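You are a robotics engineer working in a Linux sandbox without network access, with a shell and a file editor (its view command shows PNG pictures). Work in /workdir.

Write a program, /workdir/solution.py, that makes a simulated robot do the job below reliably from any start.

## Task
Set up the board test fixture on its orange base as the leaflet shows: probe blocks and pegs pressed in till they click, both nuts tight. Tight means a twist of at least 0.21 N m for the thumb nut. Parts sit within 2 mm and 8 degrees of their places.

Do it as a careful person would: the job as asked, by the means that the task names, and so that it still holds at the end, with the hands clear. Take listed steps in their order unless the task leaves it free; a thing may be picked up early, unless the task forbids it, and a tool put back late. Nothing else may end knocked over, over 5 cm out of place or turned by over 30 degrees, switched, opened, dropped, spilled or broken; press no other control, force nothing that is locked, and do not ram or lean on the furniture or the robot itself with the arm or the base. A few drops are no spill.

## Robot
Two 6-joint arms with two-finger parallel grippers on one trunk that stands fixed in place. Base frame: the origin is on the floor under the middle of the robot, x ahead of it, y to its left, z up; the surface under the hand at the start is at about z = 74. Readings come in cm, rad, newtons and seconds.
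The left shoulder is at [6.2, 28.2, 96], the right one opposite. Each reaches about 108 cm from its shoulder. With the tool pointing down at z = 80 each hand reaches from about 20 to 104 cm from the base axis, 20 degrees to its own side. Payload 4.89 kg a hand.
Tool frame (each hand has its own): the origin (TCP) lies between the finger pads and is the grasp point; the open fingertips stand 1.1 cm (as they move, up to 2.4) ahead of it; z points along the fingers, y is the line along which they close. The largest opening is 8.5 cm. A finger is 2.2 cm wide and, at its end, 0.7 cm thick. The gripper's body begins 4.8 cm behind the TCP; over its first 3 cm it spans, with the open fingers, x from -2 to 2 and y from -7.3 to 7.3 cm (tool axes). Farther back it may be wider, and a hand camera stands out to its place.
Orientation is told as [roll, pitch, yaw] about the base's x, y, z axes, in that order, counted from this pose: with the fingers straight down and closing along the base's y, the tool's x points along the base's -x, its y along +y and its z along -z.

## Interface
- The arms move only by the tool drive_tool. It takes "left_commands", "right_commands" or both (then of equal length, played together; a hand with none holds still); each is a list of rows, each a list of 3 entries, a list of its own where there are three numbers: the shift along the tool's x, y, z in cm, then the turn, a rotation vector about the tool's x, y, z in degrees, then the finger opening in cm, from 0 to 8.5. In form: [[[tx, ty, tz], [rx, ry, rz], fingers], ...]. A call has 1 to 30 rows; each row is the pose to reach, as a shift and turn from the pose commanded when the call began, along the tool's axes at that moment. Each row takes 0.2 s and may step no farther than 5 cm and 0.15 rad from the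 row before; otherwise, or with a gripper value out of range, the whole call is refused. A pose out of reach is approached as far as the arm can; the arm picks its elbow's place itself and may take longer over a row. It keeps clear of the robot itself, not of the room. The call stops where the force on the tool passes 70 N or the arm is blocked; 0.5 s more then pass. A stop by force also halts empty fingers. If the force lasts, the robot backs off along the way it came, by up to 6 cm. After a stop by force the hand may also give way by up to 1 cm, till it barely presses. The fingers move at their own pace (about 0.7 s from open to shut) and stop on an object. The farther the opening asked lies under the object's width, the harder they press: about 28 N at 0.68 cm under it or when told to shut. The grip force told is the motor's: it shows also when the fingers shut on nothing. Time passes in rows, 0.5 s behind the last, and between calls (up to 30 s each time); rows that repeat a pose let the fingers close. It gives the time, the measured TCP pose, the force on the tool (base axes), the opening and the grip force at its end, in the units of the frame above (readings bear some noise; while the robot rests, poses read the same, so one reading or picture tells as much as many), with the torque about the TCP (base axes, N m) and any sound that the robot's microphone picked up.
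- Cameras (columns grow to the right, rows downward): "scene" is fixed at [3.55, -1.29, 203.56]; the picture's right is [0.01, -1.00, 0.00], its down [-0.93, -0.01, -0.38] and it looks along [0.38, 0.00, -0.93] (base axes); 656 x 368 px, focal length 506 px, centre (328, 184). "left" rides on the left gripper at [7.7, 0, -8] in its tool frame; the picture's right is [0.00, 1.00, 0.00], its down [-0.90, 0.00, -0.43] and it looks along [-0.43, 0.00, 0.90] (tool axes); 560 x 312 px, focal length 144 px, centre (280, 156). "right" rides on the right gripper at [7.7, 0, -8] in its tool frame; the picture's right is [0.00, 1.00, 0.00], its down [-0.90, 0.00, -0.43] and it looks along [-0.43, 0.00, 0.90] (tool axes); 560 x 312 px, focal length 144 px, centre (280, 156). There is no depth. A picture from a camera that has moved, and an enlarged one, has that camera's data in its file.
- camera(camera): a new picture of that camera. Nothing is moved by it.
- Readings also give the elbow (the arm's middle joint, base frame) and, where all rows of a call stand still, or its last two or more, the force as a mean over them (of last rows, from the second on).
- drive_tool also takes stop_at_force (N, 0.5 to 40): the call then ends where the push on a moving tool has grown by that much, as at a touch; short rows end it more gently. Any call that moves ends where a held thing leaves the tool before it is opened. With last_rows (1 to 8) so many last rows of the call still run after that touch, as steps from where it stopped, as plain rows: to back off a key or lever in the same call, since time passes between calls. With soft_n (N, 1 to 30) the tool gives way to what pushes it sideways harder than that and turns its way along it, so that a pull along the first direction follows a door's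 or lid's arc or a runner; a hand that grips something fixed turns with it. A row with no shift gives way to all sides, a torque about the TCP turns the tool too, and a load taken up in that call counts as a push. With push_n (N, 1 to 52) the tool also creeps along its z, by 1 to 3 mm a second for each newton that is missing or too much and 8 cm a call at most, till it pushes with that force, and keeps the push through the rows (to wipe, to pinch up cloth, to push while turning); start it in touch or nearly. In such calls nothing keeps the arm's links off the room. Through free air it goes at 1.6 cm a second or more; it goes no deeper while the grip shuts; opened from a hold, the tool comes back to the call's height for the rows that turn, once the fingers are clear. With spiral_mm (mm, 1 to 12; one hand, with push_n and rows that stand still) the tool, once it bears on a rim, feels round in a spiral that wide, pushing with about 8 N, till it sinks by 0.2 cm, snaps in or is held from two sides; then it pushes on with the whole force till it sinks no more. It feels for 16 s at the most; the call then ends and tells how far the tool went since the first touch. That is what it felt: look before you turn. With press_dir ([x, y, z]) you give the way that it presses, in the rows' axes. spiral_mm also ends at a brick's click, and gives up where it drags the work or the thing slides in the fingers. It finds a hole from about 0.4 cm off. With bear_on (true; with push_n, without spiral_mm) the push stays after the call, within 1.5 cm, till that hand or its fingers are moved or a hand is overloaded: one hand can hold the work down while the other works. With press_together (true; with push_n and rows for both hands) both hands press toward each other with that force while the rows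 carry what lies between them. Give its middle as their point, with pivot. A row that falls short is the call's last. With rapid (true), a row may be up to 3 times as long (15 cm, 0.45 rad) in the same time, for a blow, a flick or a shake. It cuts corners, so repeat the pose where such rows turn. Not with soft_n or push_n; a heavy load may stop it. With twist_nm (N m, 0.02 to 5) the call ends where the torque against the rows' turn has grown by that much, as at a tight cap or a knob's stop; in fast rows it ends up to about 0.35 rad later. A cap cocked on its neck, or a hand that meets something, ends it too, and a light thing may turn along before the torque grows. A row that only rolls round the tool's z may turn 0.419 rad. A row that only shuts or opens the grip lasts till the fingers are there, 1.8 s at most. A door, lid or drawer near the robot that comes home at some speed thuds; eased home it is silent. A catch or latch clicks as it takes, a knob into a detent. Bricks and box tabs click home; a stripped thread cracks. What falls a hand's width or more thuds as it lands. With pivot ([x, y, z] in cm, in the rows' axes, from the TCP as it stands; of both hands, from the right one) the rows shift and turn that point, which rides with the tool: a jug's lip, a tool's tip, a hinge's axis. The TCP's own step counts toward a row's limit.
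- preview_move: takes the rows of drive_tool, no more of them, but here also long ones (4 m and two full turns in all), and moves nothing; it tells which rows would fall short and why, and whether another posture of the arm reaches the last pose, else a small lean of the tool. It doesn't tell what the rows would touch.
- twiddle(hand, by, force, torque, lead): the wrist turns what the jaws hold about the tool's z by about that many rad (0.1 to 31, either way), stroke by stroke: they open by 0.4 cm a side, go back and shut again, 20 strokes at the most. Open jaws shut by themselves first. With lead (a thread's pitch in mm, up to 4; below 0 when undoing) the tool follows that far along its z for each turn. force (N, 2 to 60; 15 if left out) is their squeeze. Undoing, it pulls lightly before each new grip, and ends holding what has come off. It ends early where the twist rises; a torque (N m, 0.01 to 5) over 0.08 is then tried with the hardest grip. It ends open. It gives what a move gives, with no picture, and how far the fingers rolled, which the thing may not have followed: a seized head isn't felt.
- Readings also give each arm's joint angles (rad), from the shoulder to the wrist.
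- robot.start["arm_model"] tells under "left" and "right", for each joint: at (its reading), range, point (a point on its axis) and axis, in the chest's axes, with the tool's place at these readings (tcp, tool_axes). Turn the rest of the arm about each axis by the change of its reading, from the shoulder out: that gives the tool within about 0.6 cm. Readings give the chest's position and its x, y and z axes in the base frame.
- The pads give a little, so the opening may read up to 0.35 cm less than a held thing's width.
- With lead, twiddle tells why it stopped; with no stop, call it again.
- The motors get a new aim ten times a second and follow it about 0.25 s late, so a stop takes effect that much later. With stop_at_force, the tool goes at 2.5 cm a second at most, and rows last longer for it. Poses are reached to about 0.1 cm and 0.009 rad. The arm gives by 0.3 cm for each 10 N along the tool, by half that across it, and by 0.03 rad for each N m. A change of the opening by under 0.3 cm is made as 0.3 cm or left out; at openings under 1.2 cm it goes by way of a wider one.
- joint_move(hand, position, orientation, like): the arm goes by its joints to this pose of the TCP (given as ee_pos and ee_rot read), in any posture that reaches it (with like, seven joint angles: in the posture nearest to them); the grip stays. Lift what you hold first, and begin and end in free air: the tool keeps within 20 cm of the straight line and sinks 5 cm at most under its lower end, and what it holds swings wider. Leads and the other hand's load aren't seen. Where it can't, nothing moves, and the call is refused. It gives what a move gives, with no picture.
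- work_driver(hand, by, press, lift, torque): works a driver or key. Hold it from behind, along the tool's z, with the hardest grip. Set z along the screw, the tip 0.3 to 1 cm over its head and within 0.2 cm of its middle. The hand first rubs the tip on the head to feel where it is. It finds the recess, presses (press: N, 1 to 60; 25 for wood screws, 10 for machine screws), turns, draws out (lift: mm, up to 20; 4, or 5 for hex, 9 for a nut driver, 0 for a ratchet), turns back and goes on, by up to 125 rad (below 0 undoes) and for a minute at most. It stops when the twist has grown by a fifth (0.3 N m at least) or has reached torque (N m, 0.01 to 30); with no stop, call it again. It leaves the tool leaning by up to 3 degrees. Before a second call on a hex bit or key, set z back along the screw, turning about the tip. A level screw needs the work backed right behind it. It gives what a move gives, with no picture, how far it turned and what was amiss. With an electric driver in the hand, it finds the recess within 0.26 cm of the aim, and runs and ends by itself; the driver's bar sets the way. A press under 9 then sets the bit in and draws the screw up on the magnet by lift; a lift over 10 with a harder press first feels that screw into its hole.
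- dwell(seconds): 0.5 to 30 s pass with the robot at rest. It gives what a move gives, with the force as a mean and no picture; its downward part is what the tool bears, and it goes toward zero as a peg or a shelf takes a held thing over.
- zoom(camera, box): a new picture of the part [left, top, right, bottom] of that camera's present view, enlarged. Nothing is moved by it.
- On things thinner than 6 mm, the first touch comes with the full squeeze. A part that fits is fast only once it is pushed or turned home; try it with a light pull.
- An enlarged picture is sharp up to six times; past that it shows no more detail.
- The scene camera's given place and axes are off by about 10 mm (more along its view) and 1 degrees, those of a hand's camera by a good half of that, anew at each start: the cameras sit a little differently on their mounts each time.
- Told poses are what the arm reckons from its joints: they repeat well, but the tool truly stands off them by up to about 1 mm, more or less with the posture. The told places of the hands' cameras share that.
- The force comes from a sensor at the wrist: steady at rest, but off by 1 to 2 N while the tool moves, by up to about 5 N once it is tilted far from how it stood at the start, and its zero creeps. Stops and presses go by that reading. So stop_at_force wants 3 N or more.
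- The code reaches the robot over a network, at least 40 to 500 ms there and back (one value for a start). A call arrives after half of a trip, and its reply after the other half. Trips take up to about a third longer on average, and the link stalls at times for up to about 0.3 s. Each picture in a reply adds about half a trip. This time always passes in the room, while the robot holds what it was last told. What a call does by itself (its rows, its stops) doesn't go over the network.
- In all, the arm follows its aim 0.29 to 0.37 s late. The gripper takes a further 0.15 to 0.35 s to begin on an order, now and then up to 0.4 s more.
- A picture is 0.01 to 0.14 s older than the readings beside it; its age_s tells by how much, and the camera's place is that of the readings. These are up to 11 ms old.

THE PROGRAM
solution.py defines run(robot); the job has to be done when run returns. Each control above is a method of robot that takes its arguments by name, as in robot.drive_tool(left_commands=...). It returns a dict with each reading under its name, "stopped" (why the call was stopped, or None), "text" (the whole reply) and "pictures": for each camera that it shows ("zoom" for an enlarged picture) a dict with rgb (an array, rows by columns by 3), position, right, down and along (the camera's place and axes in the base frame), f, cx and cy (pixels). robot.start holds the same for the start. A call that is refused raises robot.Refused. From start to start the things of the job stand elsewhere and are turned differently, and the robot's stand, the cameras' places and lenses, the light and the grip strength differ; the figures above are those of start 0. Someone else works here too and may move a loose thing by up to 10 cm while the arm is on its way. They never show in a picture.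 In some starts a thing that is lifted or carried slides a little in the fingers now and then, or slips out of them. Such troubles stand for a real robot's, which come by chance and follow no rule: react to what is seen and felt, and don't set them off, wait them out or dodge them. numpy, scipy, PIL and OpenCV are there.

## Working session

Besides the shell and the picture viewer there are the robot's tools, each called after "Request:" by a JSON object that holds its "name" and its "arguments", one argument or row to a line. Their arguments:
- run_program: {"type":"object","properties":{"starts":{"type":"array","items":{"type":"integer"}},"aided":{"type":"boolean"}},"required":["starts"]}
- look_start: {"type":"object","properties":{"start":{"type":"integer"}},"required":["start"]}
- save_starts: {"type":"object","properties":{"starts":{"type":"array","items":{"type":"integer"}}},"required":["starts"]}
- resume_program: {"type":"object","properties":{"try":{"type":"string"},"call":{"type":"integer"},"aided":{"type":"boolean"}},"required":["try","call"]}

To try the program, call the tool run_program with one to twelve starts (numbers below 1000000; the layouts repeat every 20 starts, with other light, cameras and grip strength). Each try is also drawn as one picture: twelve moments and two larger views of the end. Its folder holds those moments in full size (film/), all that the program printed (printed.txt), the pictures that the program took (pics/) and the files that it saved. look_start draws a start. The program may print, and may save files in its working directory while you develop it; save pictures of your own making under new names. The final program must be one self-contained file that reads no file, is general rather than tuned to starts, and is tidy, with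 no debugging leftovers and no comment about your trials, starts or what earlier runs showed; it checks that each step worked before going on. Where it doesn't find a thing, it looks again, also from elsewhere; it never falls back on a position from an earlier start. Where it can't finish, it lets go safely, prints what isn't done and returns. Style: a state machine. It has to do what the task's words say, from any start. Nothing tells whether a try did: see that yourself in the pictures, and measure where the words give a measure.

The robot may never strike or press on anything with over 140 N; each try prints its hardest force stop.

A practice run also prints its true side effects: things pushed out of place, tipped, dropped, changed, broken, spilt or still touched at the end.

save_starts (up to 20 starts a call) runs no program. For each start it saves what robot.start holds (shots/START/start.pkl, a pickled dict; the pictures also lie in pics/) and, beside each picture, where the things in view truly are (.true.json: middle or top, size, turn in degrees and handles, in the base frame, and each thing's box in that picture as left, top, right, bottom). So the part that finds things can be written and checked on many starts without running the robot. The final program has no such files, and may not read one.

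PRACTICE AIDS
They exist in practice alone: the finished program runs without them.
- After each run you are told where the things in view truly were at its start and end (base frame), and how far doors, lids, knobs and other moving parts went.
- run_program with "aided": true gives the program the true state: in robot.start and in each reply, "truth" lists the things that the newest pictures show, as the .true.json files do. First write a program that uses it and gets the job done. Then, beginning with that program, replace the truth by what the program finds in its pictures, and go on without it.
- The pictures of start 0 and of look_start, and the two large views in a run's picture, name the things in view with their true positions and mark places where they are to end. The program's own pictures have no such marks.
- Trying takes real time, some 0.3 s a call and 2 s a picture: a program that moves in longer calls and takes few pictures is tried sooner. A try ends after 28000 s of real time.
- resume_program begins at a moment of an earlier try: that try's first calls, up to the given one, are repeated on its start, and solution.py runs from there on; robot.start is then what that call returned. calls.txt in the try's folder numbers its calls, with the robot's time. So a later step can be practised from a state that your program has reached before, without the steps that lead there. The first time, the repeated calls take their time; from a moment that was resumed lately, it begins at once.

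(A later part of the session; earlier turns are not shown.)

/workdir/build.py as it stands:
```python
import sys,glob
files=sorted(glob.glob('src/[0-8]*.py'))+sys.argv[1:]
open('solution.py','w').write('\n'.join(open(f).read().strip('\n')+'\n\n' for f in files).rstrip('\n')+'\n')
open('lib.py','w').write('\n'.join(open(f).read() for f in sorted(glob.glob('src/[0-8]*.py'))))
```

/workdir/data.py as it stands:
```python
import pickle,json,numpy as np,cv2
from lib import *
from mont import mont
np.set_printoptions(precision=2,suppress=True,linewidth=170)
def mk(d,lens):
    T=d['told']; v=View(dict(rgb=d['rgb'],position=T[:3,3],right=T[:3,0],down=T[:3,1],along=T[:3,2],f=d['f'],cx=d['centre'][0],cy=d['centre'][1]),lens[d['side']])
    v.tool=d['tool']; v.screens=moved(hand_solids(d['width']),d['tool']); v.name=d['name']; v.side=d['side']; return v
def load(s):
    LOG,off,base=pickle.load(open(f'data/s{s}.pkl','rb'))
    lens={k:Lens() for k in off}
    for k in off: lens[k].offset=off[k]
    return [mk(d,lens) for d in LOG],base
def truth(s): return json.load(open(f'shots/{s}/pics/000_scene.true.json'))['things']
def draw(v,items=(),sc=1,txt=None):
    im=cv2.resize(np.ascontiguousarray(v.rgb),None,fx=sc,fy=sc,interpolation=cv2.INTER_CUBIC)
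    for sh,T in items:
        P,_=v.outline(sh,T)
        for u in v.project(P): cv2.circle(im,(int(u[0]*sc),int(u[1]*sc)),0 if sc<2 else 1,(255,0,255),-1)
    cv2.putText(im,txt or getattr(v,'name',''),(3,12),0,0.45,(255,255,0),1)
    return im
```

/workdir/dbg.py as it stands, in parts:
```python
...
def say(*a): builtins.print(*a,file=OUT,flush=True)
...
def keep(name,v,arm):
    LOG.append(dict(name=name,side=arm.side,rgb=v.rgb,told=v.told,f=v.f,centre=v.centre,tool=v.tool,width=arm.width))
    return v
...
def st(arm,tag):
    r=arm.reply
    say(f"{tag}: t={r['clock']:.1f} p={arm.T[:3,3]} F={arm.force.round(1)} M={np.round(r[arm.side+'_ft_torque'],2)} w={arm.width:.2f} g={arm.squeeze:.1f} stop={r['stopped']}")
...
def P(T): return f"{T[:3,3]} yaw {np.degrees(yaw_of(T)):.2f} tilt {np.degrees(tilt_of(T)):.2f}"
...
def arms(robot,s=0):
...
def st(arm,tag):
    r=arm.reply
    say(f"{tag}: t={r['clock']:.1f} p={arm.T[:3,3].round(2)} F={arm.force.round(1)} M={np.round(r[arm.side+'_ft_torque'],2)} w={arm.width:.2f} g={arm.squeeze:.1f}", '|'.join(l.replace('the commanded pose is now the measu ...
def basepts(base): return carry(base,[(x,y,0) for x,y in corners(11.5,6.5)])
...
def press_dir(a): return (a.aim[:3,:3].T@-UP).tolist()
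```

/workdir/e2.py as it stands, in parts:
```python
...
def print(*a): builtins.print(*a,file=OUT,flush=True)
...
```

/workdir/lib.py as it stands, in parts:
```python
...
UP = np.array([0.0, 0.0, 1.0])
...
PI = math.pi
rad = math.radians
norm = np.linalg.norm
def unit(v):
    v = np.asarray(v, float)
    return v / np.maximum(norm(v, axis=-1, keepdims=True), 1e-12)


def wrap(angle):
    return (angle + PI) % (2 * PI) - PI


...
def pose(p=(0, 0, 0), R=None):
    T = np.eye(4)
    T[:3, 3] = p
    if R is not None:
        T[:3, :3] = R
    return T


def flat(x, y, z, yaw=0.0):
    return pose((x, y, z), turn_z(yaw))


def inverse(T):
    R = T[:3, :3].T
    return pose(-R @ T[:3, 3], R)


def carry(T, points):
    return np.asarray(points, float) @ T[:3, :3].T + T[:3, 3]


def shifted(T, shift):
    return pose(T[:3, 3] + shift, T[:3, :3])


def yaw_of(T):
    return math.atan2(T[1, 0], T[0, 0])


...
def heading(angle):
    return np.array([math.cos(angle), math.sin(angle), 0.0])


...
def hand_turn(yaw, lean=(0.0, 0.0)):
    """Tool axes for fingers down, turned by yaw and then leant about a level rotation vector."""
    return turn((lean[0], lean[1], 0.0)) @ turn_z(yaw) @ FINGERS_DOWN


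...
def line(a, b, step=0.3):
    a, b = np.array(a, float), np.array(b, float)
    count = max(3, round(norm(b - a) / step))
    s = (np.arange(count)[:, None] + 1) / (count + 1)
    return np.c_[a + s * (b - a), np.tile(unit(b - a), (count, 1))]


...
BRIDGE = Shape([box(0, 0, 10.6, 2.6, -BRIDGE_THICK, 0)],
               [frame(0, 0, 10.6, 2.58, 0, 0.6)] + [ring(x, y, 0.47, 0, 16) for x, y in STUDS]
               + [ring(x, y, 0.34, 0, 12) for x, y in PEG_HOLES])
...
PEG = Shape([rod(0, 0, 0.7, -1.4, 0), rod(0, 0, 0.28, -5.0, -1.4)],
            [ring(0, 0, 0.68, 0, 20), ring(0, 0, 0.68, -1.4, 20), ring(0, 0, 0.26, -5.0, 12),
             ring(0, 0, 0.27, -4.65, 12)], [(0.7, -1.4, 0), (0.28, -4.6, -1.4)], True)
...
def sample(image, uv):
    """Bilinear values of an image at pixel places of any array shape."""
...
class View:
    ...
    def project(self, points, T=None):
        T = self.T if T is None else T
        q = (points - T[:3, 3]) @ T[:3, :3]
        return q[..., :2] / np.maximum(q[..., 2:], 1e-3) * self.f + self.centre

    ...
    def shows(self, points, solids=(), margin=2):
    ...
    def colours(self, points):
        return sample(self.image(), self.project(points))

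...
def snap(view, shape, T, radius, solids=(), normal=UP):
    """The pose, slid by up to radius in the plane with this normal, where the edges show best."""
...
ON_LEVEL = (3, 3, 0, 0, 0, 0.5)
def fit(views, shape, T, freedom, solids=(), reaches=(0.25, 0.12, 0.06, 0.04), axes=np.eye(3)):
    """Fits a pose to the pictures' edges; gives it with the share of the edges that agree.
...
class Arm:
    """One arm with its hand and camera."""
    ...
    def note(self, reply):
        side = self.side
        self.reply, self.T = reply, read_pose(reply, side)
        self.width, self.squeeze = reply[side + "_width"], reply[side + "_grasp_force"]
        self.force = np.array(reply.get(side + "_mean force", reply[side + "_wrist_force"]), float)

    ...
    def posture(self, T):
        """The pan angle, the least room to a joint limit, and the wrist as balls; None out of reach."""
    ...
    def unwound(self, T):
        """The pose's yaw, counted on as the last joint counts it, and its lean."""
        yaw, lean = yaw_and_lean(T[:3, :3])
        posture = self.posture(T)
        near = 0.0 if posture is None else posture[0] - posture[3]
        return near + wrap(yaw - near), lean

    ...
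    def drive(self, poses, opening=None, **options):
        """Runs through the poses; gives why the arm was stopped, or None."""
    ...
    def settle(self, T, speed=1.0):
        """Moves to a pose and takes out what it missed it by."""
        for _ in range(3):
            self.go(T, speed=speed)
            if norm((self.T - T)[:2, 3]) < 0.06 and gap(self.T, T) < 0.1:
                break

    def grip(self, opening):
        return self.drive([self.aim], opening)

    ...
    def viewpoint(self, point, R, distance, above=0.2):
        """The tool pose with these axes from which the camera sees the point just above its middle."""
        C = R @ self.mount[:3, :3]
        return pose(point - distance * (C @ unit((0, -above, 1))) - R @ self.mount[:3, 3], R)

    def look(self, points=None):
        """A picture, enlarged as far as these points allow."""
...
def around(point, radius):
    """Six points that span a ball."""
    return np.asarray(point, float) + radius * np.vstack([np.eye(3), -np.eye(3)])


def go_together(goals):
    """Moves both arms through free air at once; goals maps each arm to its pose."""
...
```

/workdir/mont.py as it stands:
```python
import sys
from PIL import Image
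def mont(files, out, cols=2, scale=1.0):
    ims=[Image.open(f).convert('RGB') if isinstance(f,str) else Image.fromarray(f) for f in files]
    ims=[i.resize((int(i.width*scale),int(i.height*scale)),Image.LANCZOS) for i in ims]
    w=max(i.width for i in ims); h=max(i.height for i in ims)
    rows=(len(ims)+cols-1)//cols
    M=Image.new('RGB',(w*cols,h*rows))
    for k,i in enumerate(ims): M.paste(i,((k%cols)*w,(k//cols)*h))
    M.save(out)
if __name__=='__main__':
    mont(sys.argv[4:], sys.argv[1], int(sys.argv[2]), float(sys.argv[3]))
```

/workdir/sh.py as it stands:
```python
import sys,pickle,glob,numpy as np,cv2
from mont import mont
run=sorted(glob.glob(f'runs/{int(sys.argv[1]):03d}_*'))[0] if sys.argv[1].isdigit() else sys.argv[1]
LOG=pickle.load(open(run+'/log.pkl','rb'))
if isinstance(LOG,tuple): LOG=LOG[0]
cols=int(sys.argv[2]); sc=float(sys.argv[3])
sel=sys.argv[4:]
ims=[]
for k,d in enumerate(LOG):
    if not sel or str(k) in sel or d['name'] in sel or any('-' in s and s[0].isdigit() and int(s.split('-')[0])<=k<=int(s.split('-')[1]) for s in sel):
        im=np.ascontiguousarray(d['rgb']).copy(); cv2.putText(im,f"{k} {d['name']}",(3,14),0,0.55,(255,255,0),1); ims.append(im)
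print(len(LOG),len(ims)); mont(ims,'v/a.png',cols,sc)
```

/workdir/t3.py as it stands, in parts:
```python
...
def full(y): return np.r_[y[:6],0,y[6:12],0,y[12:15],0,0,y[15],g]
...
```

Request:
{"name": "resume_program", "arguments": {
  "try": "014_start0",
  "call": 303
}}

```text
start 0: the program ran to its end; ended at 639 s after 23 calls; force stops 0; side effects: none; picture: runs/015_start0/film.png
truly, at the start (base frame, cm): fixture base middle [63.7, -2.0, 79.6], turned -90.0 degrees; support post middle [53.8, 20.5, 79.0], turned -90.0 degrees; support post middle [58.4, 20.5, 79.0], turned -90.0 degrees; support post middle [63.0, 20.5, 79.0], turned -90.0 degrees; support post middle [67.6, 20.5, 79.0], turned -90.0 degrees; main board middle [69.5, -24.6, 76.4], turned 158.0 degrees; pressure bridge middle [44.9, -2.3, 76.3], turned -87.0 degrees; spacer sleeve middle [77.4, -6.2, 76.6], turned -59.0 degrees; spacer sleeve middle [43.4, -24.1, 76.6], turned 101.0 degrees; blue probe block middle [53.8, 16.0, 78.7], turned -90.0 degrees; red probe block middle [58.4, 16.0, 78.7], turned -90.0 degrees; green probe block middle [63.0, 16.0, 78.7], turned -90.0 degrees; yellow probe block middle [67.6, 16.0, 78.7], turned -90.0 degrees; pressure peg middle [53.5, 9.5, 74.6], turned 61.0 degrees; pressure peg middle [47.1, 16.4, 74.6], turned 114.0 degrees; pressure peg middle [75.2, 20.0, 74.6], turned -150.0 degrees
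truly, at the end (base frame, cm): fixture base middle [63.7, -2.0, 79.6], turned -90.0 degrees; support post middle [61.6, 4.0, 78.2], turned -91.0 degrees; support post middle [61.5, -8.0, 78.2], turned -90.0 degrees; main board middle [63.7, -2.0, 80.3], turned -90.0 degrees; pressure bridge middle [63.7, -2.0, 82.9], turned -91.0 degrees; spacer sleeve middle [63.7, 7.2, 79.8], turned -150.0 degrees; pressure peg middle [53.5, 9.5, 74.6], turned 61.0 degrees; pressure peg middle [47.1, 16.4, 74.6], turned 114.0 degrees; pressure peg middle [75.2, 20.0, 74.6], turned -150.0 degrees; pressure peg middle [76.7, 12.9, 74.6], turned -34.0 degrees; thumb nut middle [63.6, -11.2, 84.1], turned 40.0 degrees; thumb nut middle [43.3, -32.0, 74.7], turned -38.0 degrees; board rest middle [66.6, -24.6, 74.9], turned -74.0 degrees; spacer holder middle [53.2, -24.5, 75.3], turned -90.0 degrees; bridge rest middle [44.9, -2.3, 74.9], turned -85.0 degrees; green lead middle [53.1, 46.5, 74.3]
```

```bash
cd /workdir && cut -c1-400 runs/015_start0/log.txt; tail -1 runs/015_start0/calls.txt; ls runs/015_start0
```

```text
twiddle: t=587.0 p=[ 63.68 -11.17  86.02] F=[ 0.1 -0.1  0.3] M=[-0.02  0.    0.01] w=4.12 g=0.0 fingers rolled: 14.992|strokes: 7
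[0.017, 0.002, 0.705] {'stopped': None, 'clock': 587.0, 'fingers rolled': 14.992, 'strokes': 7, 'pictures': {}}
[ 63.64  -11.17   84.909] yaw 0.00 tilt 0.00 0.7837837837837838
twiddle: t=616.8 p=[ 63.59 -11.17  85.85] F=[-0.4 -0.   0.3] M=[-0.02 -0.03  0.01] w=4.12 g=0.0 fingers rolled: 4.398|strokes: 4|stopped: the twist at the wrist rose to the torque asked for
[-0.002, -0.002, -0.621] {'stopped': 'the twist at the wrist rose to the torque asked for', 'clock': 616.8, 'fingers rolled': 4.398, 'strokes': 4, 'pictures': {}}
[ 63.64  -11.17   84.927] yaw 0.00 tilt 0.00 0.5675675675675675
grip: t=620.4 p=[ 63.59 -11.18  85.85] F=[-0.1 -0.3  0.6] M=[ 0.12  0.06 -0.09] w=2.72 g=27.7 
0.015 -0.007: t=621.9 p=[ 63.59 -11.19  85.85] F=[ 0.1 -0.2  0.5] M=[0.02 0.04 0.1 ] w=2.72 g=27.6 
0.030 -0.023: t=623.2 p=[ 63.59 -11.19  85.85] F=[-0.2  0.1  0.6] M=[ 0.11 -0.04  0.09] w=2.72 g=27.7 
0.045 -0.039: t=624.8 p=[ 63.59 -11.19  85.85] F=[-0.3  0.2  0.9] M=[ 0.1  -0.05  0.1 ] w=2.68 g=27.9 
0.060 -0.053: t=626.2 p=[ 63.59 -11.19  85.85] F=[-0.6  0.3  1. ] M=[ 0.1  -0.07  0.14] w=2.68 g=27.9 
0.075 -0.067: t=627.6 p=[ 63.59 -11.19  85.84] F=[-0.4  0.2  1. ] M=[-0.05  0.01  0.17] w=2.68 g=28.2 
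0.090 -0.082: t=629.0 p=[ 63.59 -11.19  85.84] F=[-0.3  0.1  1.1] M=[0.   0.07 0.22] w=2.72 g=28.0 
0.105 -0.094: t=630.4 p=[ 63.59 -11.19  85.84] F=[-0.3  0.1  1.2] M=[-0.15 -0.08  0.26] w=2.72 g=27.8 
0.120 -0.108: t=631.8 p=[ 63.59 -11.19  85.84] F=[-0.3  0.1  1. ] M=[0.03 0.01 0.27] w=2.72 g=27.6 
0.135 -0.127: t=633.2 p=[ 63.59 -11.19  85.84] F=[-0.4  0.2  1. ] M=[ 0.05 -0.12  0.29] w=2.72 g=28.1 
0.150 -0.138: t=634.6 p=[ 63.59 -11.19  85.84] F=[-0.4  0.2  1.1] M=[-0.11  0.01  0.29] w=2.72 g=27.5 
0.165 -0.157: t=636.1 p=[ 63.59 -11.19  85.84] F=[-0.2 -0.1  1. ] M=[ 0.06 -0.06  0.3 ] w=2.72 g=28.4 
326 638.7 s drive_tool
calls.txt
film
film.png
log.pkl
log.txt
pics
printed.txt
solution.py
```

```bash
cd /workdir && cat > x7.py <<'EOF'
def go(robot):
    L,R,base=arms(robot)
    a=R
    BR=base@pose((0,0,6.2))
    for tq in (0.3,0.36,0.44,0.55,0.7,0.9):
        a.settle(pose((63.6,-11.18,85.9),hand_turn(0)))
        r=robot.twiddle(hand='right',by=1.0,lead=1.0,torque=tq); a.note(r); a.aim=a.T; a.opening=a.width; st(a,f'twiddle {tq}'); say(a.reply['right_ee_rot'])
        a.go(pose((63.6,-11.18,94),hand_turn(0)))
        v=keep('tw',a.look(basepts(BR)),a)
        n,sh=fit([v],BRIDGE,BR,ON_LEVEL,reaches=(1,0.6,0.4,0.25,0.12,0.06)); say(P(n),sh)
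        if abs(yaw_of(n)-yaw_of(BR))>0.1 or 'crack' in r['text']: break
EOF
python build.py dbg.py x7.py
```

```text
(no output)
```

Request:
{"name": "resume_program", "arguments": {
  "try": "015_start0",
  "call": 326
}}

```text
start 0: the program ran to its end; ended at 726 s after 29 calls; force stops 0; side effects: none; picture: runs/016_start0/film.png
truly, at the start (base frame, cm): fixture base middle [63.7, -2.0, 79.6], turned -90.0 degrees; support post middle [53.8, 20.5, 79.0], turned -90.0 degrees; support post middle [58.4, 20.5, 79.0], turned -90.0 degrees; support post middle [63.0, 20.5, 79.0], turned -90.0 degrees; support post middle [67.6, 20.5, 79.0], turned -90.0 degrees; main board middle [69.5, -24.6, 76.4], turned 158.0 degrees; pressure bridge middle [44.9, -2.3, 76.3], turned -87.0 degrees; spacer sleeve middle [77.4, -6.2, 76.6], turned -59.0 degrees; spacer sleeve middle [43.4, -24.1, 76.6], turned 101.0 degrees; blue probe block middle [53.8, 16.0, 78.7], turned -90.0 degrees; red probe block middle [58.4, 16.0, 78.7], turned -90.0 degrees; green probe block middle [63.0, 16.0, 78.7], turned -90.0 degrees; yellow probe block middle [67.6, 16.0, 78.7], turned -90.0 degrees; pressure peg middle [53.5, 9.5, 74.6], turned 61.0 degrees; pressure peg middle [47.1, 16.4, 74.6], turned 114.0 degrees; pressure peg middle [75.2, 20.0, 74.6], turned -150.0 degrees
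truly, at the end (base frame, cm): fixture base middle [63.7, -2.0, 79.6], turned -90.0 degrees; support post middle [61.6, 4.0, 78.2], turned -91.0 degrees; support post middle [61.5, -8.0, 78.2], turned -90.0 degrees; main board middle [63.7, -2.0, 80.3], turned -90.0 degrees; pressure bridge middle [63.7, -2.0, 82.9], turned -91.0 degrees; spacer sleeve middle [63.7, 7.2, 79.8], turned -150.0 degrees; pressure peg middle [53.5, 9.5, 74.6], turned 61.0 degrees; pressure peg middle [47.1, 16.4, 74.6], turned 114.0 degrees; pressure peg middle [75.2, 20.0, 74.6], turned -150.0 degrees; pressure peg middle [76.7, 12.9, 74.6], turned -34.0 degrees; thumb nut middle [63.6, -11.2, 84.1], turned 39.0 degrees; thumb nut middle [43.3, -32.0, 74.7], turned -38.0 degrees; board rest middle [66.6, -24.6, 74.9], turned -74.0 degrees; spacer holder middle [53.2, -24.5, 75.3], turned -90.0 degrees; bridge rest middle [44.9, -2.3, 74.9], turned -85.0 degrees; green lead middle [53.1, 46.5, 74.3]
```

```bash
cd /workdir && cut -c1-400 runs/016_start0/log.txt; tail -1 runs/016_start0/calls.txt
```

```text
twiddle 0.3: t=654.1 p=[ 63.6  -11.19  85.86] F=[-0.6  0.2  1. ] M=[-0.05 -0.04  0.02] w=4.12 g=0.0 fingers rolled: 0.0|strokes: 2|stopped: the twist at the wrist rose to the torque asked for
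[0.0, 0.0, -0.127]
[63.74  -1.965 83.4  ] yaw -90.54 tilt 0.00 0.7321428571428571
twiddle 0.36: t=674.2 p=[ 63.58 -11.12  85.82] F=[-0.1 -0.   0.5] M=[0.04 0.   0.  ] w=4.16 g=0.0 fingers rolled: 0.995|strokes: 2
[0.002, 0.0, -1.005]
[63.746 -1.959 83.4  ] yaw -90.55 tilt 0.00 0.7857142857142857
twiddle 0.44: t=686.2 p=[ 63.6  -11.15  85.94] F=[-0.6  0.2 -0.8] M=[-0.02 -0.06  0.01] w=4.16 g=0.1 fingers rolled: 0.995|strokes: 1
[0.0, 0.002, -0.997]
[63.719 -1.979 83.4  ] yaw -90.54 tilt 0.00 0.6964285714285714
twiddle 0.55: t=699.2 p=[ 63.61 -11.16  85.84] F=[-0.2 -0.1  0.6] M=[ 0.02 -0.05  0.02] w=4.16 g=0.1 fingers rolled: 0.995|strokes: 1
[-0.002, 0.002, -0.996]
[63.737 -1.938 83.4  ] yaw -90.49 tilt 0.00 0.6964285714285714
twiddle 0.7: t=712.6 p=[ 63.61 -11.18  85.84] F=[-0.4 -0.   0.2] M=[ 0.03 -0.05  0.01] w=4.16 g=0.0 fingers rolled: 0.995|strokes: 1
[-0.001, 0.005, -1.0]
[63.728 -1.939 83.4  ] yaw -90.52 tilt 0.00 0.7916666666666666
twiddle 0.9: t=723.4 p=[ 63.62 -11.15  85.95] F=[ 0.  -0.  -0.4] M=[-0.01 -0.04  0.  ] w=4.16 g=0.1 fingers rolled: 0.995|strokes: 1
[-0.004, -0.002, -0.995]
[63.712 -1.948 83.4  ] yaw -90.50 tilt 0.00 0.7142857142857143
355 725.9 s zoom
```

```bash
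cd /workdir
cat > x8.py <<'EOF'
def lying_peg(x,y,hd):
    axis=-heading(hd)*math.cos(rad(7))+UP*math.sin(rad(7))
    ydir=np.cross(UP,heading(hd))
    R=np.c_[np.cross(ydir,axis),ydir,axis]
    return pose(np.array([x,y,74.56])+2.5*axis,R)
def go(robot):
    L,R,base=arms(robot)
    BR=flat(63.73,-1.96,83.4,rad(-90.52))
    a=L
    go_together({R:pose((50,-40,103),hand_turn(0)),L:pose((55,10,100),hand_turn(0))})
    a.go(a.viewpoint(BR[:3,3],hand_turn(0),18))
    v=keep('br',a.look(basepts(BR)),a)
    BR,sh=fit([v],BRIDGE,BR,ON_LEVEL); say('bridge',P(BR),sh)
    for (x,y,hd),alpha,upper,hole,az in (((47.1,16.4,114),45,True,(-4,-1.6),150),((76.7,12.9,-34),35,False,(4,-1.6),150)):
        p=lying_peg(x,y,rad(hd))
        a.go(pose((x,y,96),hand_turn(0)),pose((x,y,86),hand_turn(0)),opening=3.0)
        v=keep('hover',a.look(around(p@[0,0,-2.5,1],3.5)[:,:3] if 0 else around(carry(p,(0,0,-2.5)),3.5)),a)
        p,sh=fit([v],PEG,snap(v,PEG,p,0.5),ON_LEVEL); say('peg',p[:3,3],np.degrees(math.atan2(-p[1,2],-p[0,2])),sh)
        d=unit(-p[:3,2]*[1,1,0]); al=rad(alpha)
        z=d*math.sin(al)-UP*math.cos(al); xu=d*math.cos(al)+UP*math.sin(al)
        head=carry(p,(0,0,-0.7))
        corner=np.r_[head[:2],74.15]
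        tcp=corner+1.1*xu-2.4*z
        xx=xu if upper else -xu
        T=pose(tcp,np.c_[xx,np.cross(z,xx),z])
        say('posture',a.posture(T) is not None, a.unwound(T))
        a.go(shifted(a.aim,(0,0,10)),shifted(T,(0,0,18)),shifted(T,(0,0,3)),opening=2.6)
        a.settle(shifted(T,(0,0,1))); a.go(T); st(a,'at')
        keep('at',a.look(around(carry(p,(0,0,-2.5)),3.5)),a)
        a.grip(0); st(a,'grip')
        held=inverse(a.T)@p; held[1,3]=0
        keep('grip',a.look(around(carry(p,(0,0,-2.5)),3.5)),a)
        a.go(shifted(T,(0,0,2)),speed=0.2)
        a.go(shifted(T,(0,0,18)))
        v=keep('lifted',a.look(around(carry(a.T@held,(0,0,-2.5)),3.5)),a)
        p2,sh=fit([v],PEG,a.T@held,(0.5,0,0.5,0,0.2,0),axes=a.T[:3,:3]); say('held',held[:3,3],held[:3,2],'->',(inverse(a.T)@p2)[:3,3],(inverse(a.T)@p2)[:3,2],sh)
        top=carry(BR,(*hole,1.4))
        for yaw in np.arange(0,360,5):
            T=flat(*top,rad(yaw))@inverse(held)
            if abs(wrap(math.atan2(-T[1,2],-T[0,2])-rad(az)))<0.05: break
        say('posture',a.posture(T) is not None, a.unwound(T))
        a.go(shifted(T,(0,0,9)),shifted(T,(0,0,4.5)))
        a.settle(shifted(T,(0,0,3.95))); st(a,'pre')
        keep('pre',a.look(around(top,3.5)),a)
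        R.go(R.viewpoint(top,hand_turn(PI/2+0.9,(0.5*math.cos(0.9),0.5*math.sin(0.9))),30) if 0 else pose((62,-30,97),hand_turn(-PI/2,(0.75,0))))
        keep('side',R.look(around(top+[0,0,0.5],3.5)),R)
        for h in (3.6,3.4,3.2,3.0,2.6,2.2,1.8,1.4):
            a.drive([shifted(T,(0,0,h))]*3); st(a,f'  h{h}')
            if h==3.6: f0=a.force[2]
            if a.force[2]-f0>4: break
        keep('side',R.look(around(top+[0,0,0.5],3.5)),R)
        if h>2.5:
            a.drive([a.aim]*2,push_n=5,spiral_mm=4,press_dir=press_dir(a)); st(a,' spiral')
            keep('side',R.look(around(top+[0,0,0.5],3.5)),R)
        a.grip(2.6); st(a,'open')
        keep('side',R.look(around(top+[0,0,0.5],3.5)),R)
        a.go(a.aim@pose((0,0,-4)),shifted(a.aim@pose((0,0,-4)),(0,0,5)))
        T=pose(top+[0,0,2.4],hand_turn(0))
        a.go(shifted(T,(0,0,6)),opening=0)
        a.settle(shifted(T,(0,0,2.0)))
        for h in (1.5,1.2,0.9,0.7,0.5,0.3,0.1,-0.1,-0.3,-0.5,-0.7,-0.9):
            a.drive([shifted(T,(0,0,h))]*3); st(a,f'  press{h}')
            if a.force[2]>25 or 'snap' in a.reply['text']: break
        a.go(shifted(T,(0,0,8)))
        keep('side',R.look(around(top+[0,0,0.5],3.5)),R)
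EOF
python build.py dbg.py x8.py
```

```text
(no output)
```

Request:
{"name": "resume_program", "arguments": {
  "try": "015_start0",
  "call": 326
}}

```text
start 0: the program crashed; ended at 717 s after 54 calls; force stops 0; side effects: tf peg3 is still touched; picture: runs/017_start0/film.png
truly, at the start (base frame, cm): fixture base middle [63.7, -2.0, 79.6], turned -90.0 degrees; support post middle [53.8, 20.5, 79.0], turned -90.0 degrees; support post middle [58.4, 20.5, 79.0], turned -90.0 degrees; support post middle [63.0, 20.5, 79.0], turned -90.0 degrees; support post middle [67.6, 20.5, 79.0], turned -90.0 degrees; main board middle [69.5, -24.6, 76.4], turned 158.0 degrees; pressure bridge middle [44.9, -2.3, 76.3], turned -87.0 degrees; spacer sleeve middle [77.4, -6.2, 76.6], turned -59.0 degrees; spacer sleeve middle [43.4, -24.1, 76.6], turned 101.0 degrees; blue probe block middle [53.8, 16.0, 78.7], turned -90.0 degrees; red probe block middle [58.4, 16.0, 78.7], turned -90.0 degrees; green probe block middle [63.0, 16.0, 78.7], turned -90.0 degrees; yellow probe block middle [67.6, 16.0, 78.7], turned -90.0 degrees; pressure peg middle [53.5, 9.5, 74.6], turned 61.0 degrees; pressure peg middle [47.1, 16.4, 74.6], turned 114.0 degrees; pressure peg middle [75.2, 20.0, 74.6], turned -150.0 degrees
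truly, at the end (base frame, cm): fixture base middle [63.7, -2.0, 79.6], turned -90.0 degrees; support post middle [61.6, 4.0, 78.2], turned -91.0 degrees; support post middle [61.5, -8.0, 78.2], turned -90.0 degrees; main board middle [63.7, -2.0, 80.3], turned -90.0 degrees; pressure bridge middle [63.7, -2.0, 82.9], turned -91.0 degrees; spacer sleeve middle [63.7, 7.2, 79.8], turned -150.0 degrees; spacer sleeve middle [63.6, -11.2, 79.8], turned 104.0 degrees; pressure peg middle [53.5, 9.5, 74.6], turned 61.0 degrees; pressure peg middle [62.1, 2.0, 82.3], turned 146.0 degrees; pressure peg middle [75.2, 20.0, 74.6], turned -150.0 degrees; pressure peg middle [62.1, -5.6, 91.4], turned 164.0 degrees; thumb nut middle [63.6, -11.2, 84.1], turned 41.0 degrees; thumb nut middle [43.3, -32.0, 74.7], turned -38.0 degrees; board rest middle [66.6, -24.6, 74.9], turned -74.0 degrees; spacer holder middle [53.2, -24.5, 75.3], turned -90.0 degrees; bridge rest middle [44.9, -2.3, 74.9], turned -85.0 degrees
Traceback (most recent call last):
  File "solution.py", line 771, in run
    try: go(robot)
         ~~^^^^^^^
  File "solution.py", line 826, in go
    a.go(shifted(T,(0,0,9)),shifted(T,(0,0,4.5)))
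    ~~~~^^^^^^^^^^^^^^^^^^^^^^^^^^^^^^^^^^^^^^^^^
  File "solution.py", line 673, in go
    raise Trouble(f"the {self.side} arm fell short of its aim")
<run_path>.Trouble: the left arm fell short of its aim
```

```bash
cd /workdir && cut -c1-250 runs/017_start0/log.txt; python sh.py 17 4 0.7
```

```text
bridge [63.711 -1.911 83.4  ] yaw -90.47 tilt 0.00 0.44642857142857145
peg [48.085 14.127 74.865] 113.55705789113465 0.8478260869565217
posture True (-1.1596481045116853, array([0.72 , 0.314]))
at: t=653.9 p=[48.25 13.72 77.  ] F=[-3.2 -4.5 10.2] M=[ 0.24 -0.52 -0.28] w=2.52 g=0.1 
grip: t=655.4 p=[48.21 13.83 76.74] F=[-1.7 -4.3  5.8] M=[ 0.25 -0.3  -0.2 ] w=1.40 g=27.6 
held [-1.09  0.    1.56] [-0.62   0.003 -0.785] -> [-1.107  0.     1.669] [-0.631  0.003 -0.776] 0.34177215189873417
posture True (-0.5215596017962483, array([-0.33 , -0.581]))
pre: t=663.6 p=[60.56  3.01 89.26] F=[ 1.9 -0.8 -0.4] M=[ 0.    0.19 -0.04] w=1.40 g=27.6 
  h3.6: t=669.7 p=[60.57  3.01 88.97] F=[ 2.  -0.5 -0.2] M=[-0.02  0.23 -0.07] w=1.40 g=28.0 
  h3.4: t=671.1 p=[60.54  2.98 88.89] F=[ 1.7 -1.1  2. ] M=[-0.07  0.18 -0.08] w=1.40 g=27.7 
  h3.2: t=672.5 p=[60.54  2.96 88.84] F=[ 1.5 -1.8  4.8] M=[-0.11  0.16 -0.09] w=1.40 g=27.6 
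 spiral: t=677.1 p=[60.52  2.94 86.96] F=[ 2.2 -1.5  2.8] M=[-0.01  0.23 -0.06] w=1.40 g=28.2 the left tool went since the first touch: [-0.01, -0.01, -1.86]|stopped in row 2 (left hand): it sank and bears again, or is held from two sides; 
open: t=678.6 p=[60.52  2.94 86.96] F=[ 2.1 -0.8  0.1] M=[ 0.02  0.2  -0.04] w=2.56 g=0.0 
  press1.5: t=685.3 p=[62.11  2.08 88.79] F=[-0.2 -0.6  0.9] M=[ 0.05 -0.01  0.  ] w=0.00 g=22.5 
  press1.2: t=686.7 p=[62.17  2.12 88.67] F=[-0.1 -0.9  5.2] M=[ 0.03 -0.04  0.  ] w=0.00 g=18.6 
  press0.9: t=688.1 p=[62.2   2.07 88.53] F=[-0.7 -0.7  8.6] M=[0.04 0.02 0.  ] w=0.00 g=17.5 
  press0.7: t=689.5 p=[62.19  2.05 88.17] F=[-0.8 -0.6  6.4] M=[ 0.01 -0.06  0.02] w=0.00 g=18.1 
  press0.5: t=691.1 p=[62.2   2.07 87.97] F=[-0.7 -0.7  5.3] M=[0.01 0.02 0.01] w=0.00 g=17.9 
  press0.3: t=692.5 p=[62.18  2.05 87.72] F=[-0.7 -0.9  5.5] M=[0.01 0.02 0.02] w=0.00 g=18.1 
  press0.1: t=694.0 p=[62.19  2.09 87.57] F=[-0.8 -1.4  5.7] M=[0.01 0.   0.02] w=0.00 g=17.9 
  press-0.1: t=695.4 p=[62.21  2.06 87.41] F=[-1.1 -1.1  5.5] M=[ 0.04 -0.01  0.  ] w=0.00 g=18.0 
  press-0.3: t=696.8 p=[62.19  2.07 87.2 ] F=[-1.  -0.7  6. ] M=[0.01 0.   0.02] w=0.00 g=18.1 heard: snap
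peg [74.728 14.311 74.865] -33.94143641046429 0.8444444444444444
posture True (-0.5923898182188874, array([-0.341, -0.507]))
at: t=706.6 p=[74.89 14.12 76.75] F=[ 1.8 -0.4  0.3] M=[-0.01  0.27 -0.07] w=2.60 g=0.0 
grip: t=708.4 p=[74.89 14.13 76.73] F=[ 1.7 -0.7  0.6] M=[ 0.04  0.28 -0.05] w=1.36 g=28.1 
held [1.27  0.    1.386] [ 0.74  -0.    -0.673] -> [1.079 0.    1.332] [ 0.744 -0.    -0.668] 0.8571428571428571
posture True (-3.6620827706568555, array([-0.414, -0.723]))
15 15
```

View /workdir/v/a.png

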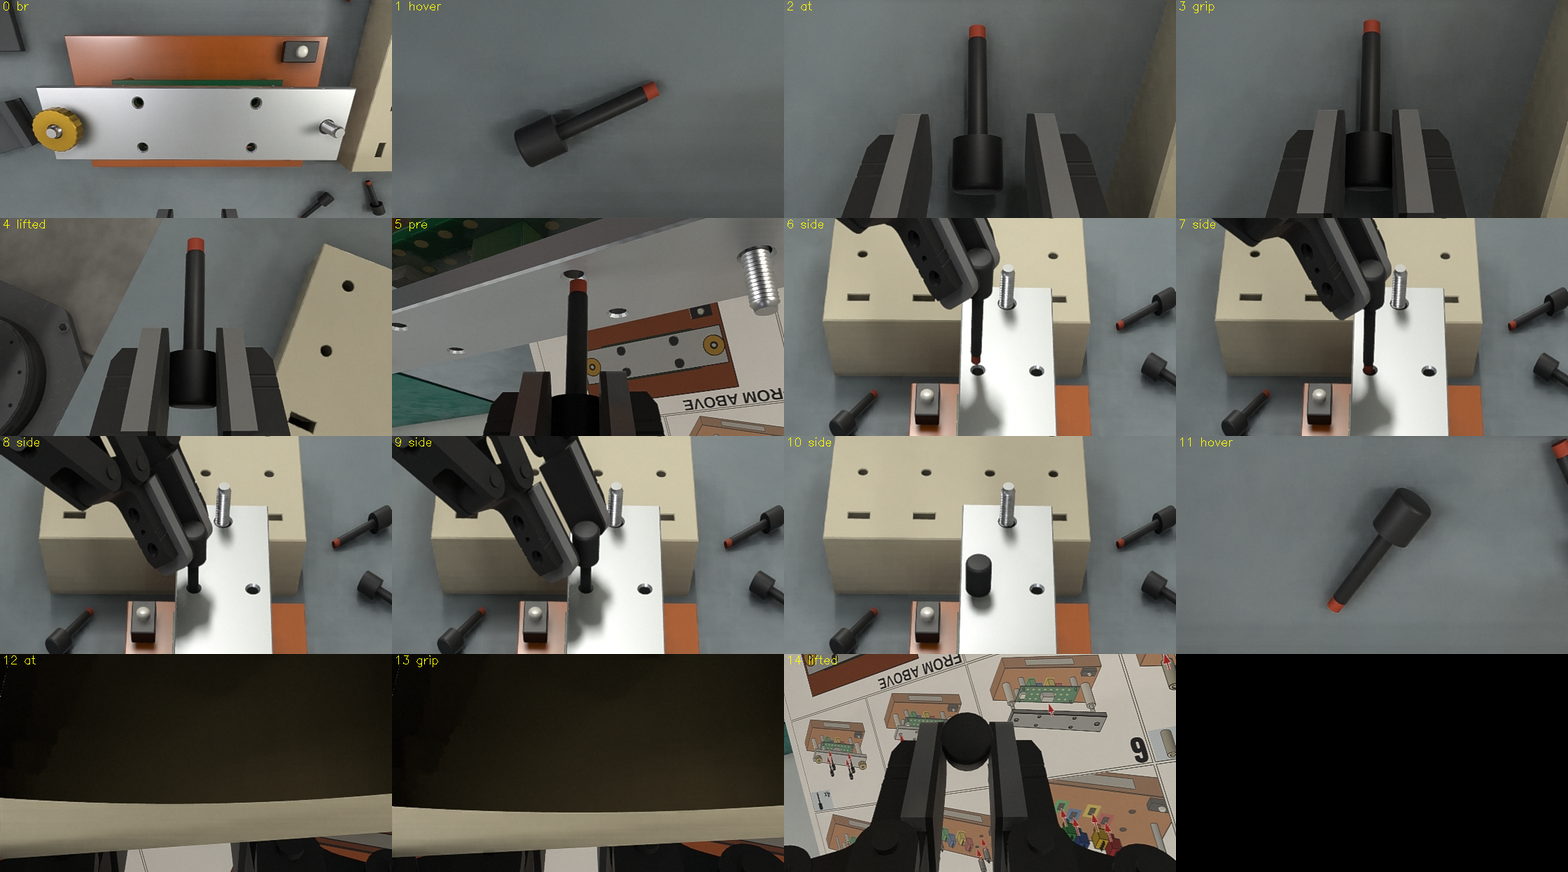

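```bash
cd /workdir
cat > t13.py <<'EOF'
from data import *
med=[]
for s in range(20):
    V,b=load(s); bx,by=b[:2,3]
    G=np.array([(bx+x,by+y,74) for x in np.arange(-20,12,1.) for y in np.arange(-34,36,1.)])
    for h in('left','right'):
        c=np.vstack([v.colours(G[v.shows(G)]) for v in V if v.side==h and v.name=='survey'])
        m=np.median(c,0); ch=c/c.mean(1,keepdims=True); mc=np.median(ch,0)
        ok=norm(ch-mc,axis=1)<0.05
        med.append(np.r_[np.median(c[ok],0),ok.mean(),np.percentile(c[ok].mean(1),[5,95])/np.median(c[ok].mean(1))])
med=np.array(med); print(med[:10]); ch=med[:,:3]/med[:,:3].mean(1,keepdims=True); print(ch.mean(0),ch.std(0),med.mean(0),med.min(0),med.max(0))
V,b=load(0); W=[v for v in V if v.name in('wide','first')]
mont([draw(v) for v in W[:9]],'v/a.png',3,1)
EOF
python t13.py
```

```text
[[0.8  0.84 0.83 0.53 0.57 1.34]
 [0.78 0.83 0.83 0.68 0.6  1.39]
 [0.83 0.85 0.84 0.52 0.57 1.9 ]
 [0.92 0.89 0.86 0.73 0.64 1.48]
 [0.7  0.74 0.74 0.55 0.46 2.11]
 [0.79 0.82 0.83 0.68 0.54 1.37]
 [0.84 0.88 0.94 0.62 0.54 1.26]
 [0.72 0.73 0.76 0.65 0.58 1.46]
 [0.88 0.93 0.9  0.55 0.58 1.76]
 [0.85 0.89 0.86 0.67 0.62 1.49]]
[0.99 1.01 1.  ] [0.03 0.01 0.03] [0.81 0.84 0.82 0.62 0.57 1.55] [0.59 0.66 0.61 0.5  0.46 1.26] [1.05 1.07 1.04 0.74 0.64 2.11]
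```

View /workdir/v/a.png

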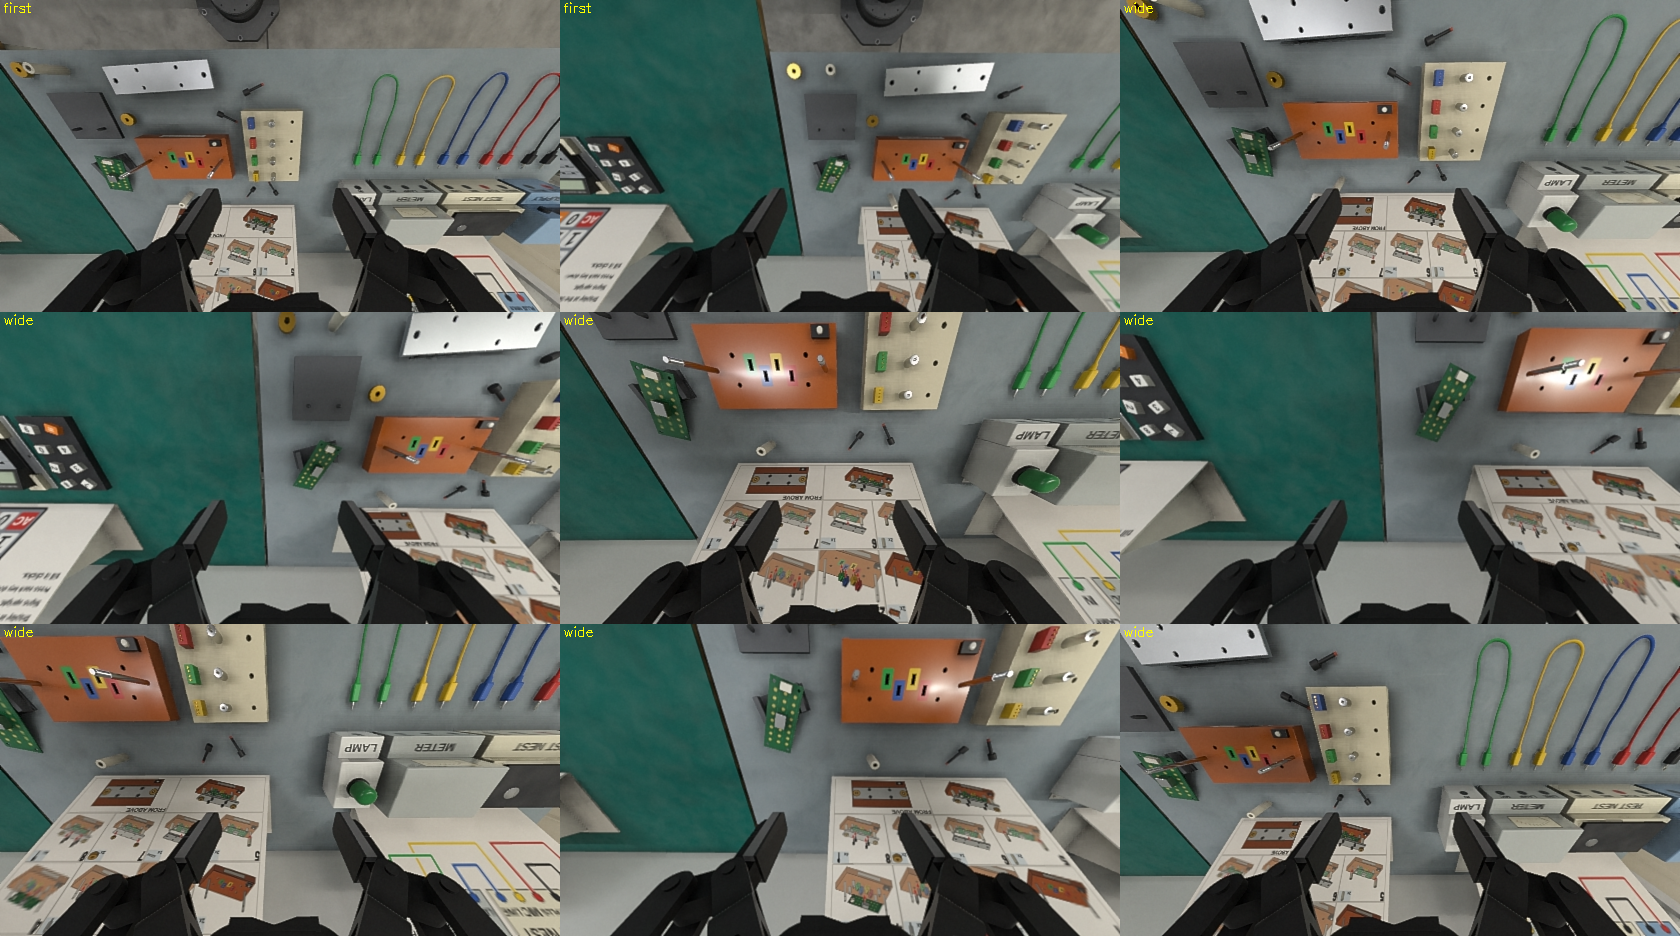

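```bash
cd /workdir && cat > t14.py <<'EOF'
from data import *
from scipy.optimize import minimize
import sys
def plane(x0,y0,yaw,lean,us,vs):
    e=heading(yaw); n=heading(yaw+PI/2); w=e*math.sin(lean)+UP*math.cos(lean)
    return np.array([x0,y0,74.])+us[None,:,None]*n+vs[:,None,None]*w
ims=[]
for s,x0,y0 in ((0,82.5,5.9),(13,None,None)):
    V,b=load(s); W=[v for v in V if v.name in('survey','wide')]
    if x0 is None: x0,y0=b[0,3]+14.5,b[1,3]+1
    us=np.arange(-18,18,.5); vs=np.arange(1,16,.5)
    def cost(p):
        G=plane(p[0],y0,p[1],p[2],us,vs).reshape(-1,3); C=[];M=[]
        for v in W:
            m=v.shows(G)
            if m.sum()>200:
                c=np.log(v.colours(G).mean(1)+.05); c=(c-c[m].mean()); C.append(c*m); M.append(m)
        C=np.array(C);M=np.array(M); n=M.sum(0); mu=C.sum(0)/np.maximum(n,1)
        return (((C-mu)**2*M).sum())/np.maximum(n-1,0).sum()
    best=min(((cost([x,y,l]),x,y,l) for x in x0+np.arange(-2,2.1,1) for y in (-.1,-.05,0,.05) for l in np.arange(.2,.8,.08)))
    r=minimize(cost,best[1:],method='Nelder-Mead',options=dict(xatol=.003,fatol=1e-5)); print(s,r.x,np.degrees(r.x[1:]),r.fun)
    G=plane(r.x[0],y0,r.x[1],r.x[2],np.arange(26,-26,-.1),np.arange(40,-3,-.1))
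    out=np.zeros(G.shape,np.uint8); best=np.full(G.shape[:2],1e9)
    for v in V:
        ok=v.shows(G.reshape(-1,3)).reshape(G.shape[:2]); d=np.where(ok,norm(G-v.eye,axis=-1)/v.f,2e9)
        m=d<best; out[m]=sample(np.ascontiguousarray(v.rgb),v.project(G))[m]; best=np.minimum(best,d)
    for k in range(0,430,50): cv2.line(out,(0,k),(12,k),(255,0,255),1)
    for k in range(10,520,50): cv2.line(out,(k,418),(k,430),(255,0,255),1)
    ims.append(out)
mont(ims,'v/a.png',2,1.3)
EOF
python t14.py
```

```text
0 [81.78  0.    0.53] [ 0.01 30.09] 0.00803253960765573
13 [86.33 -0.05  0.52] [-2.93 29.88] 0.011285591520265774
```

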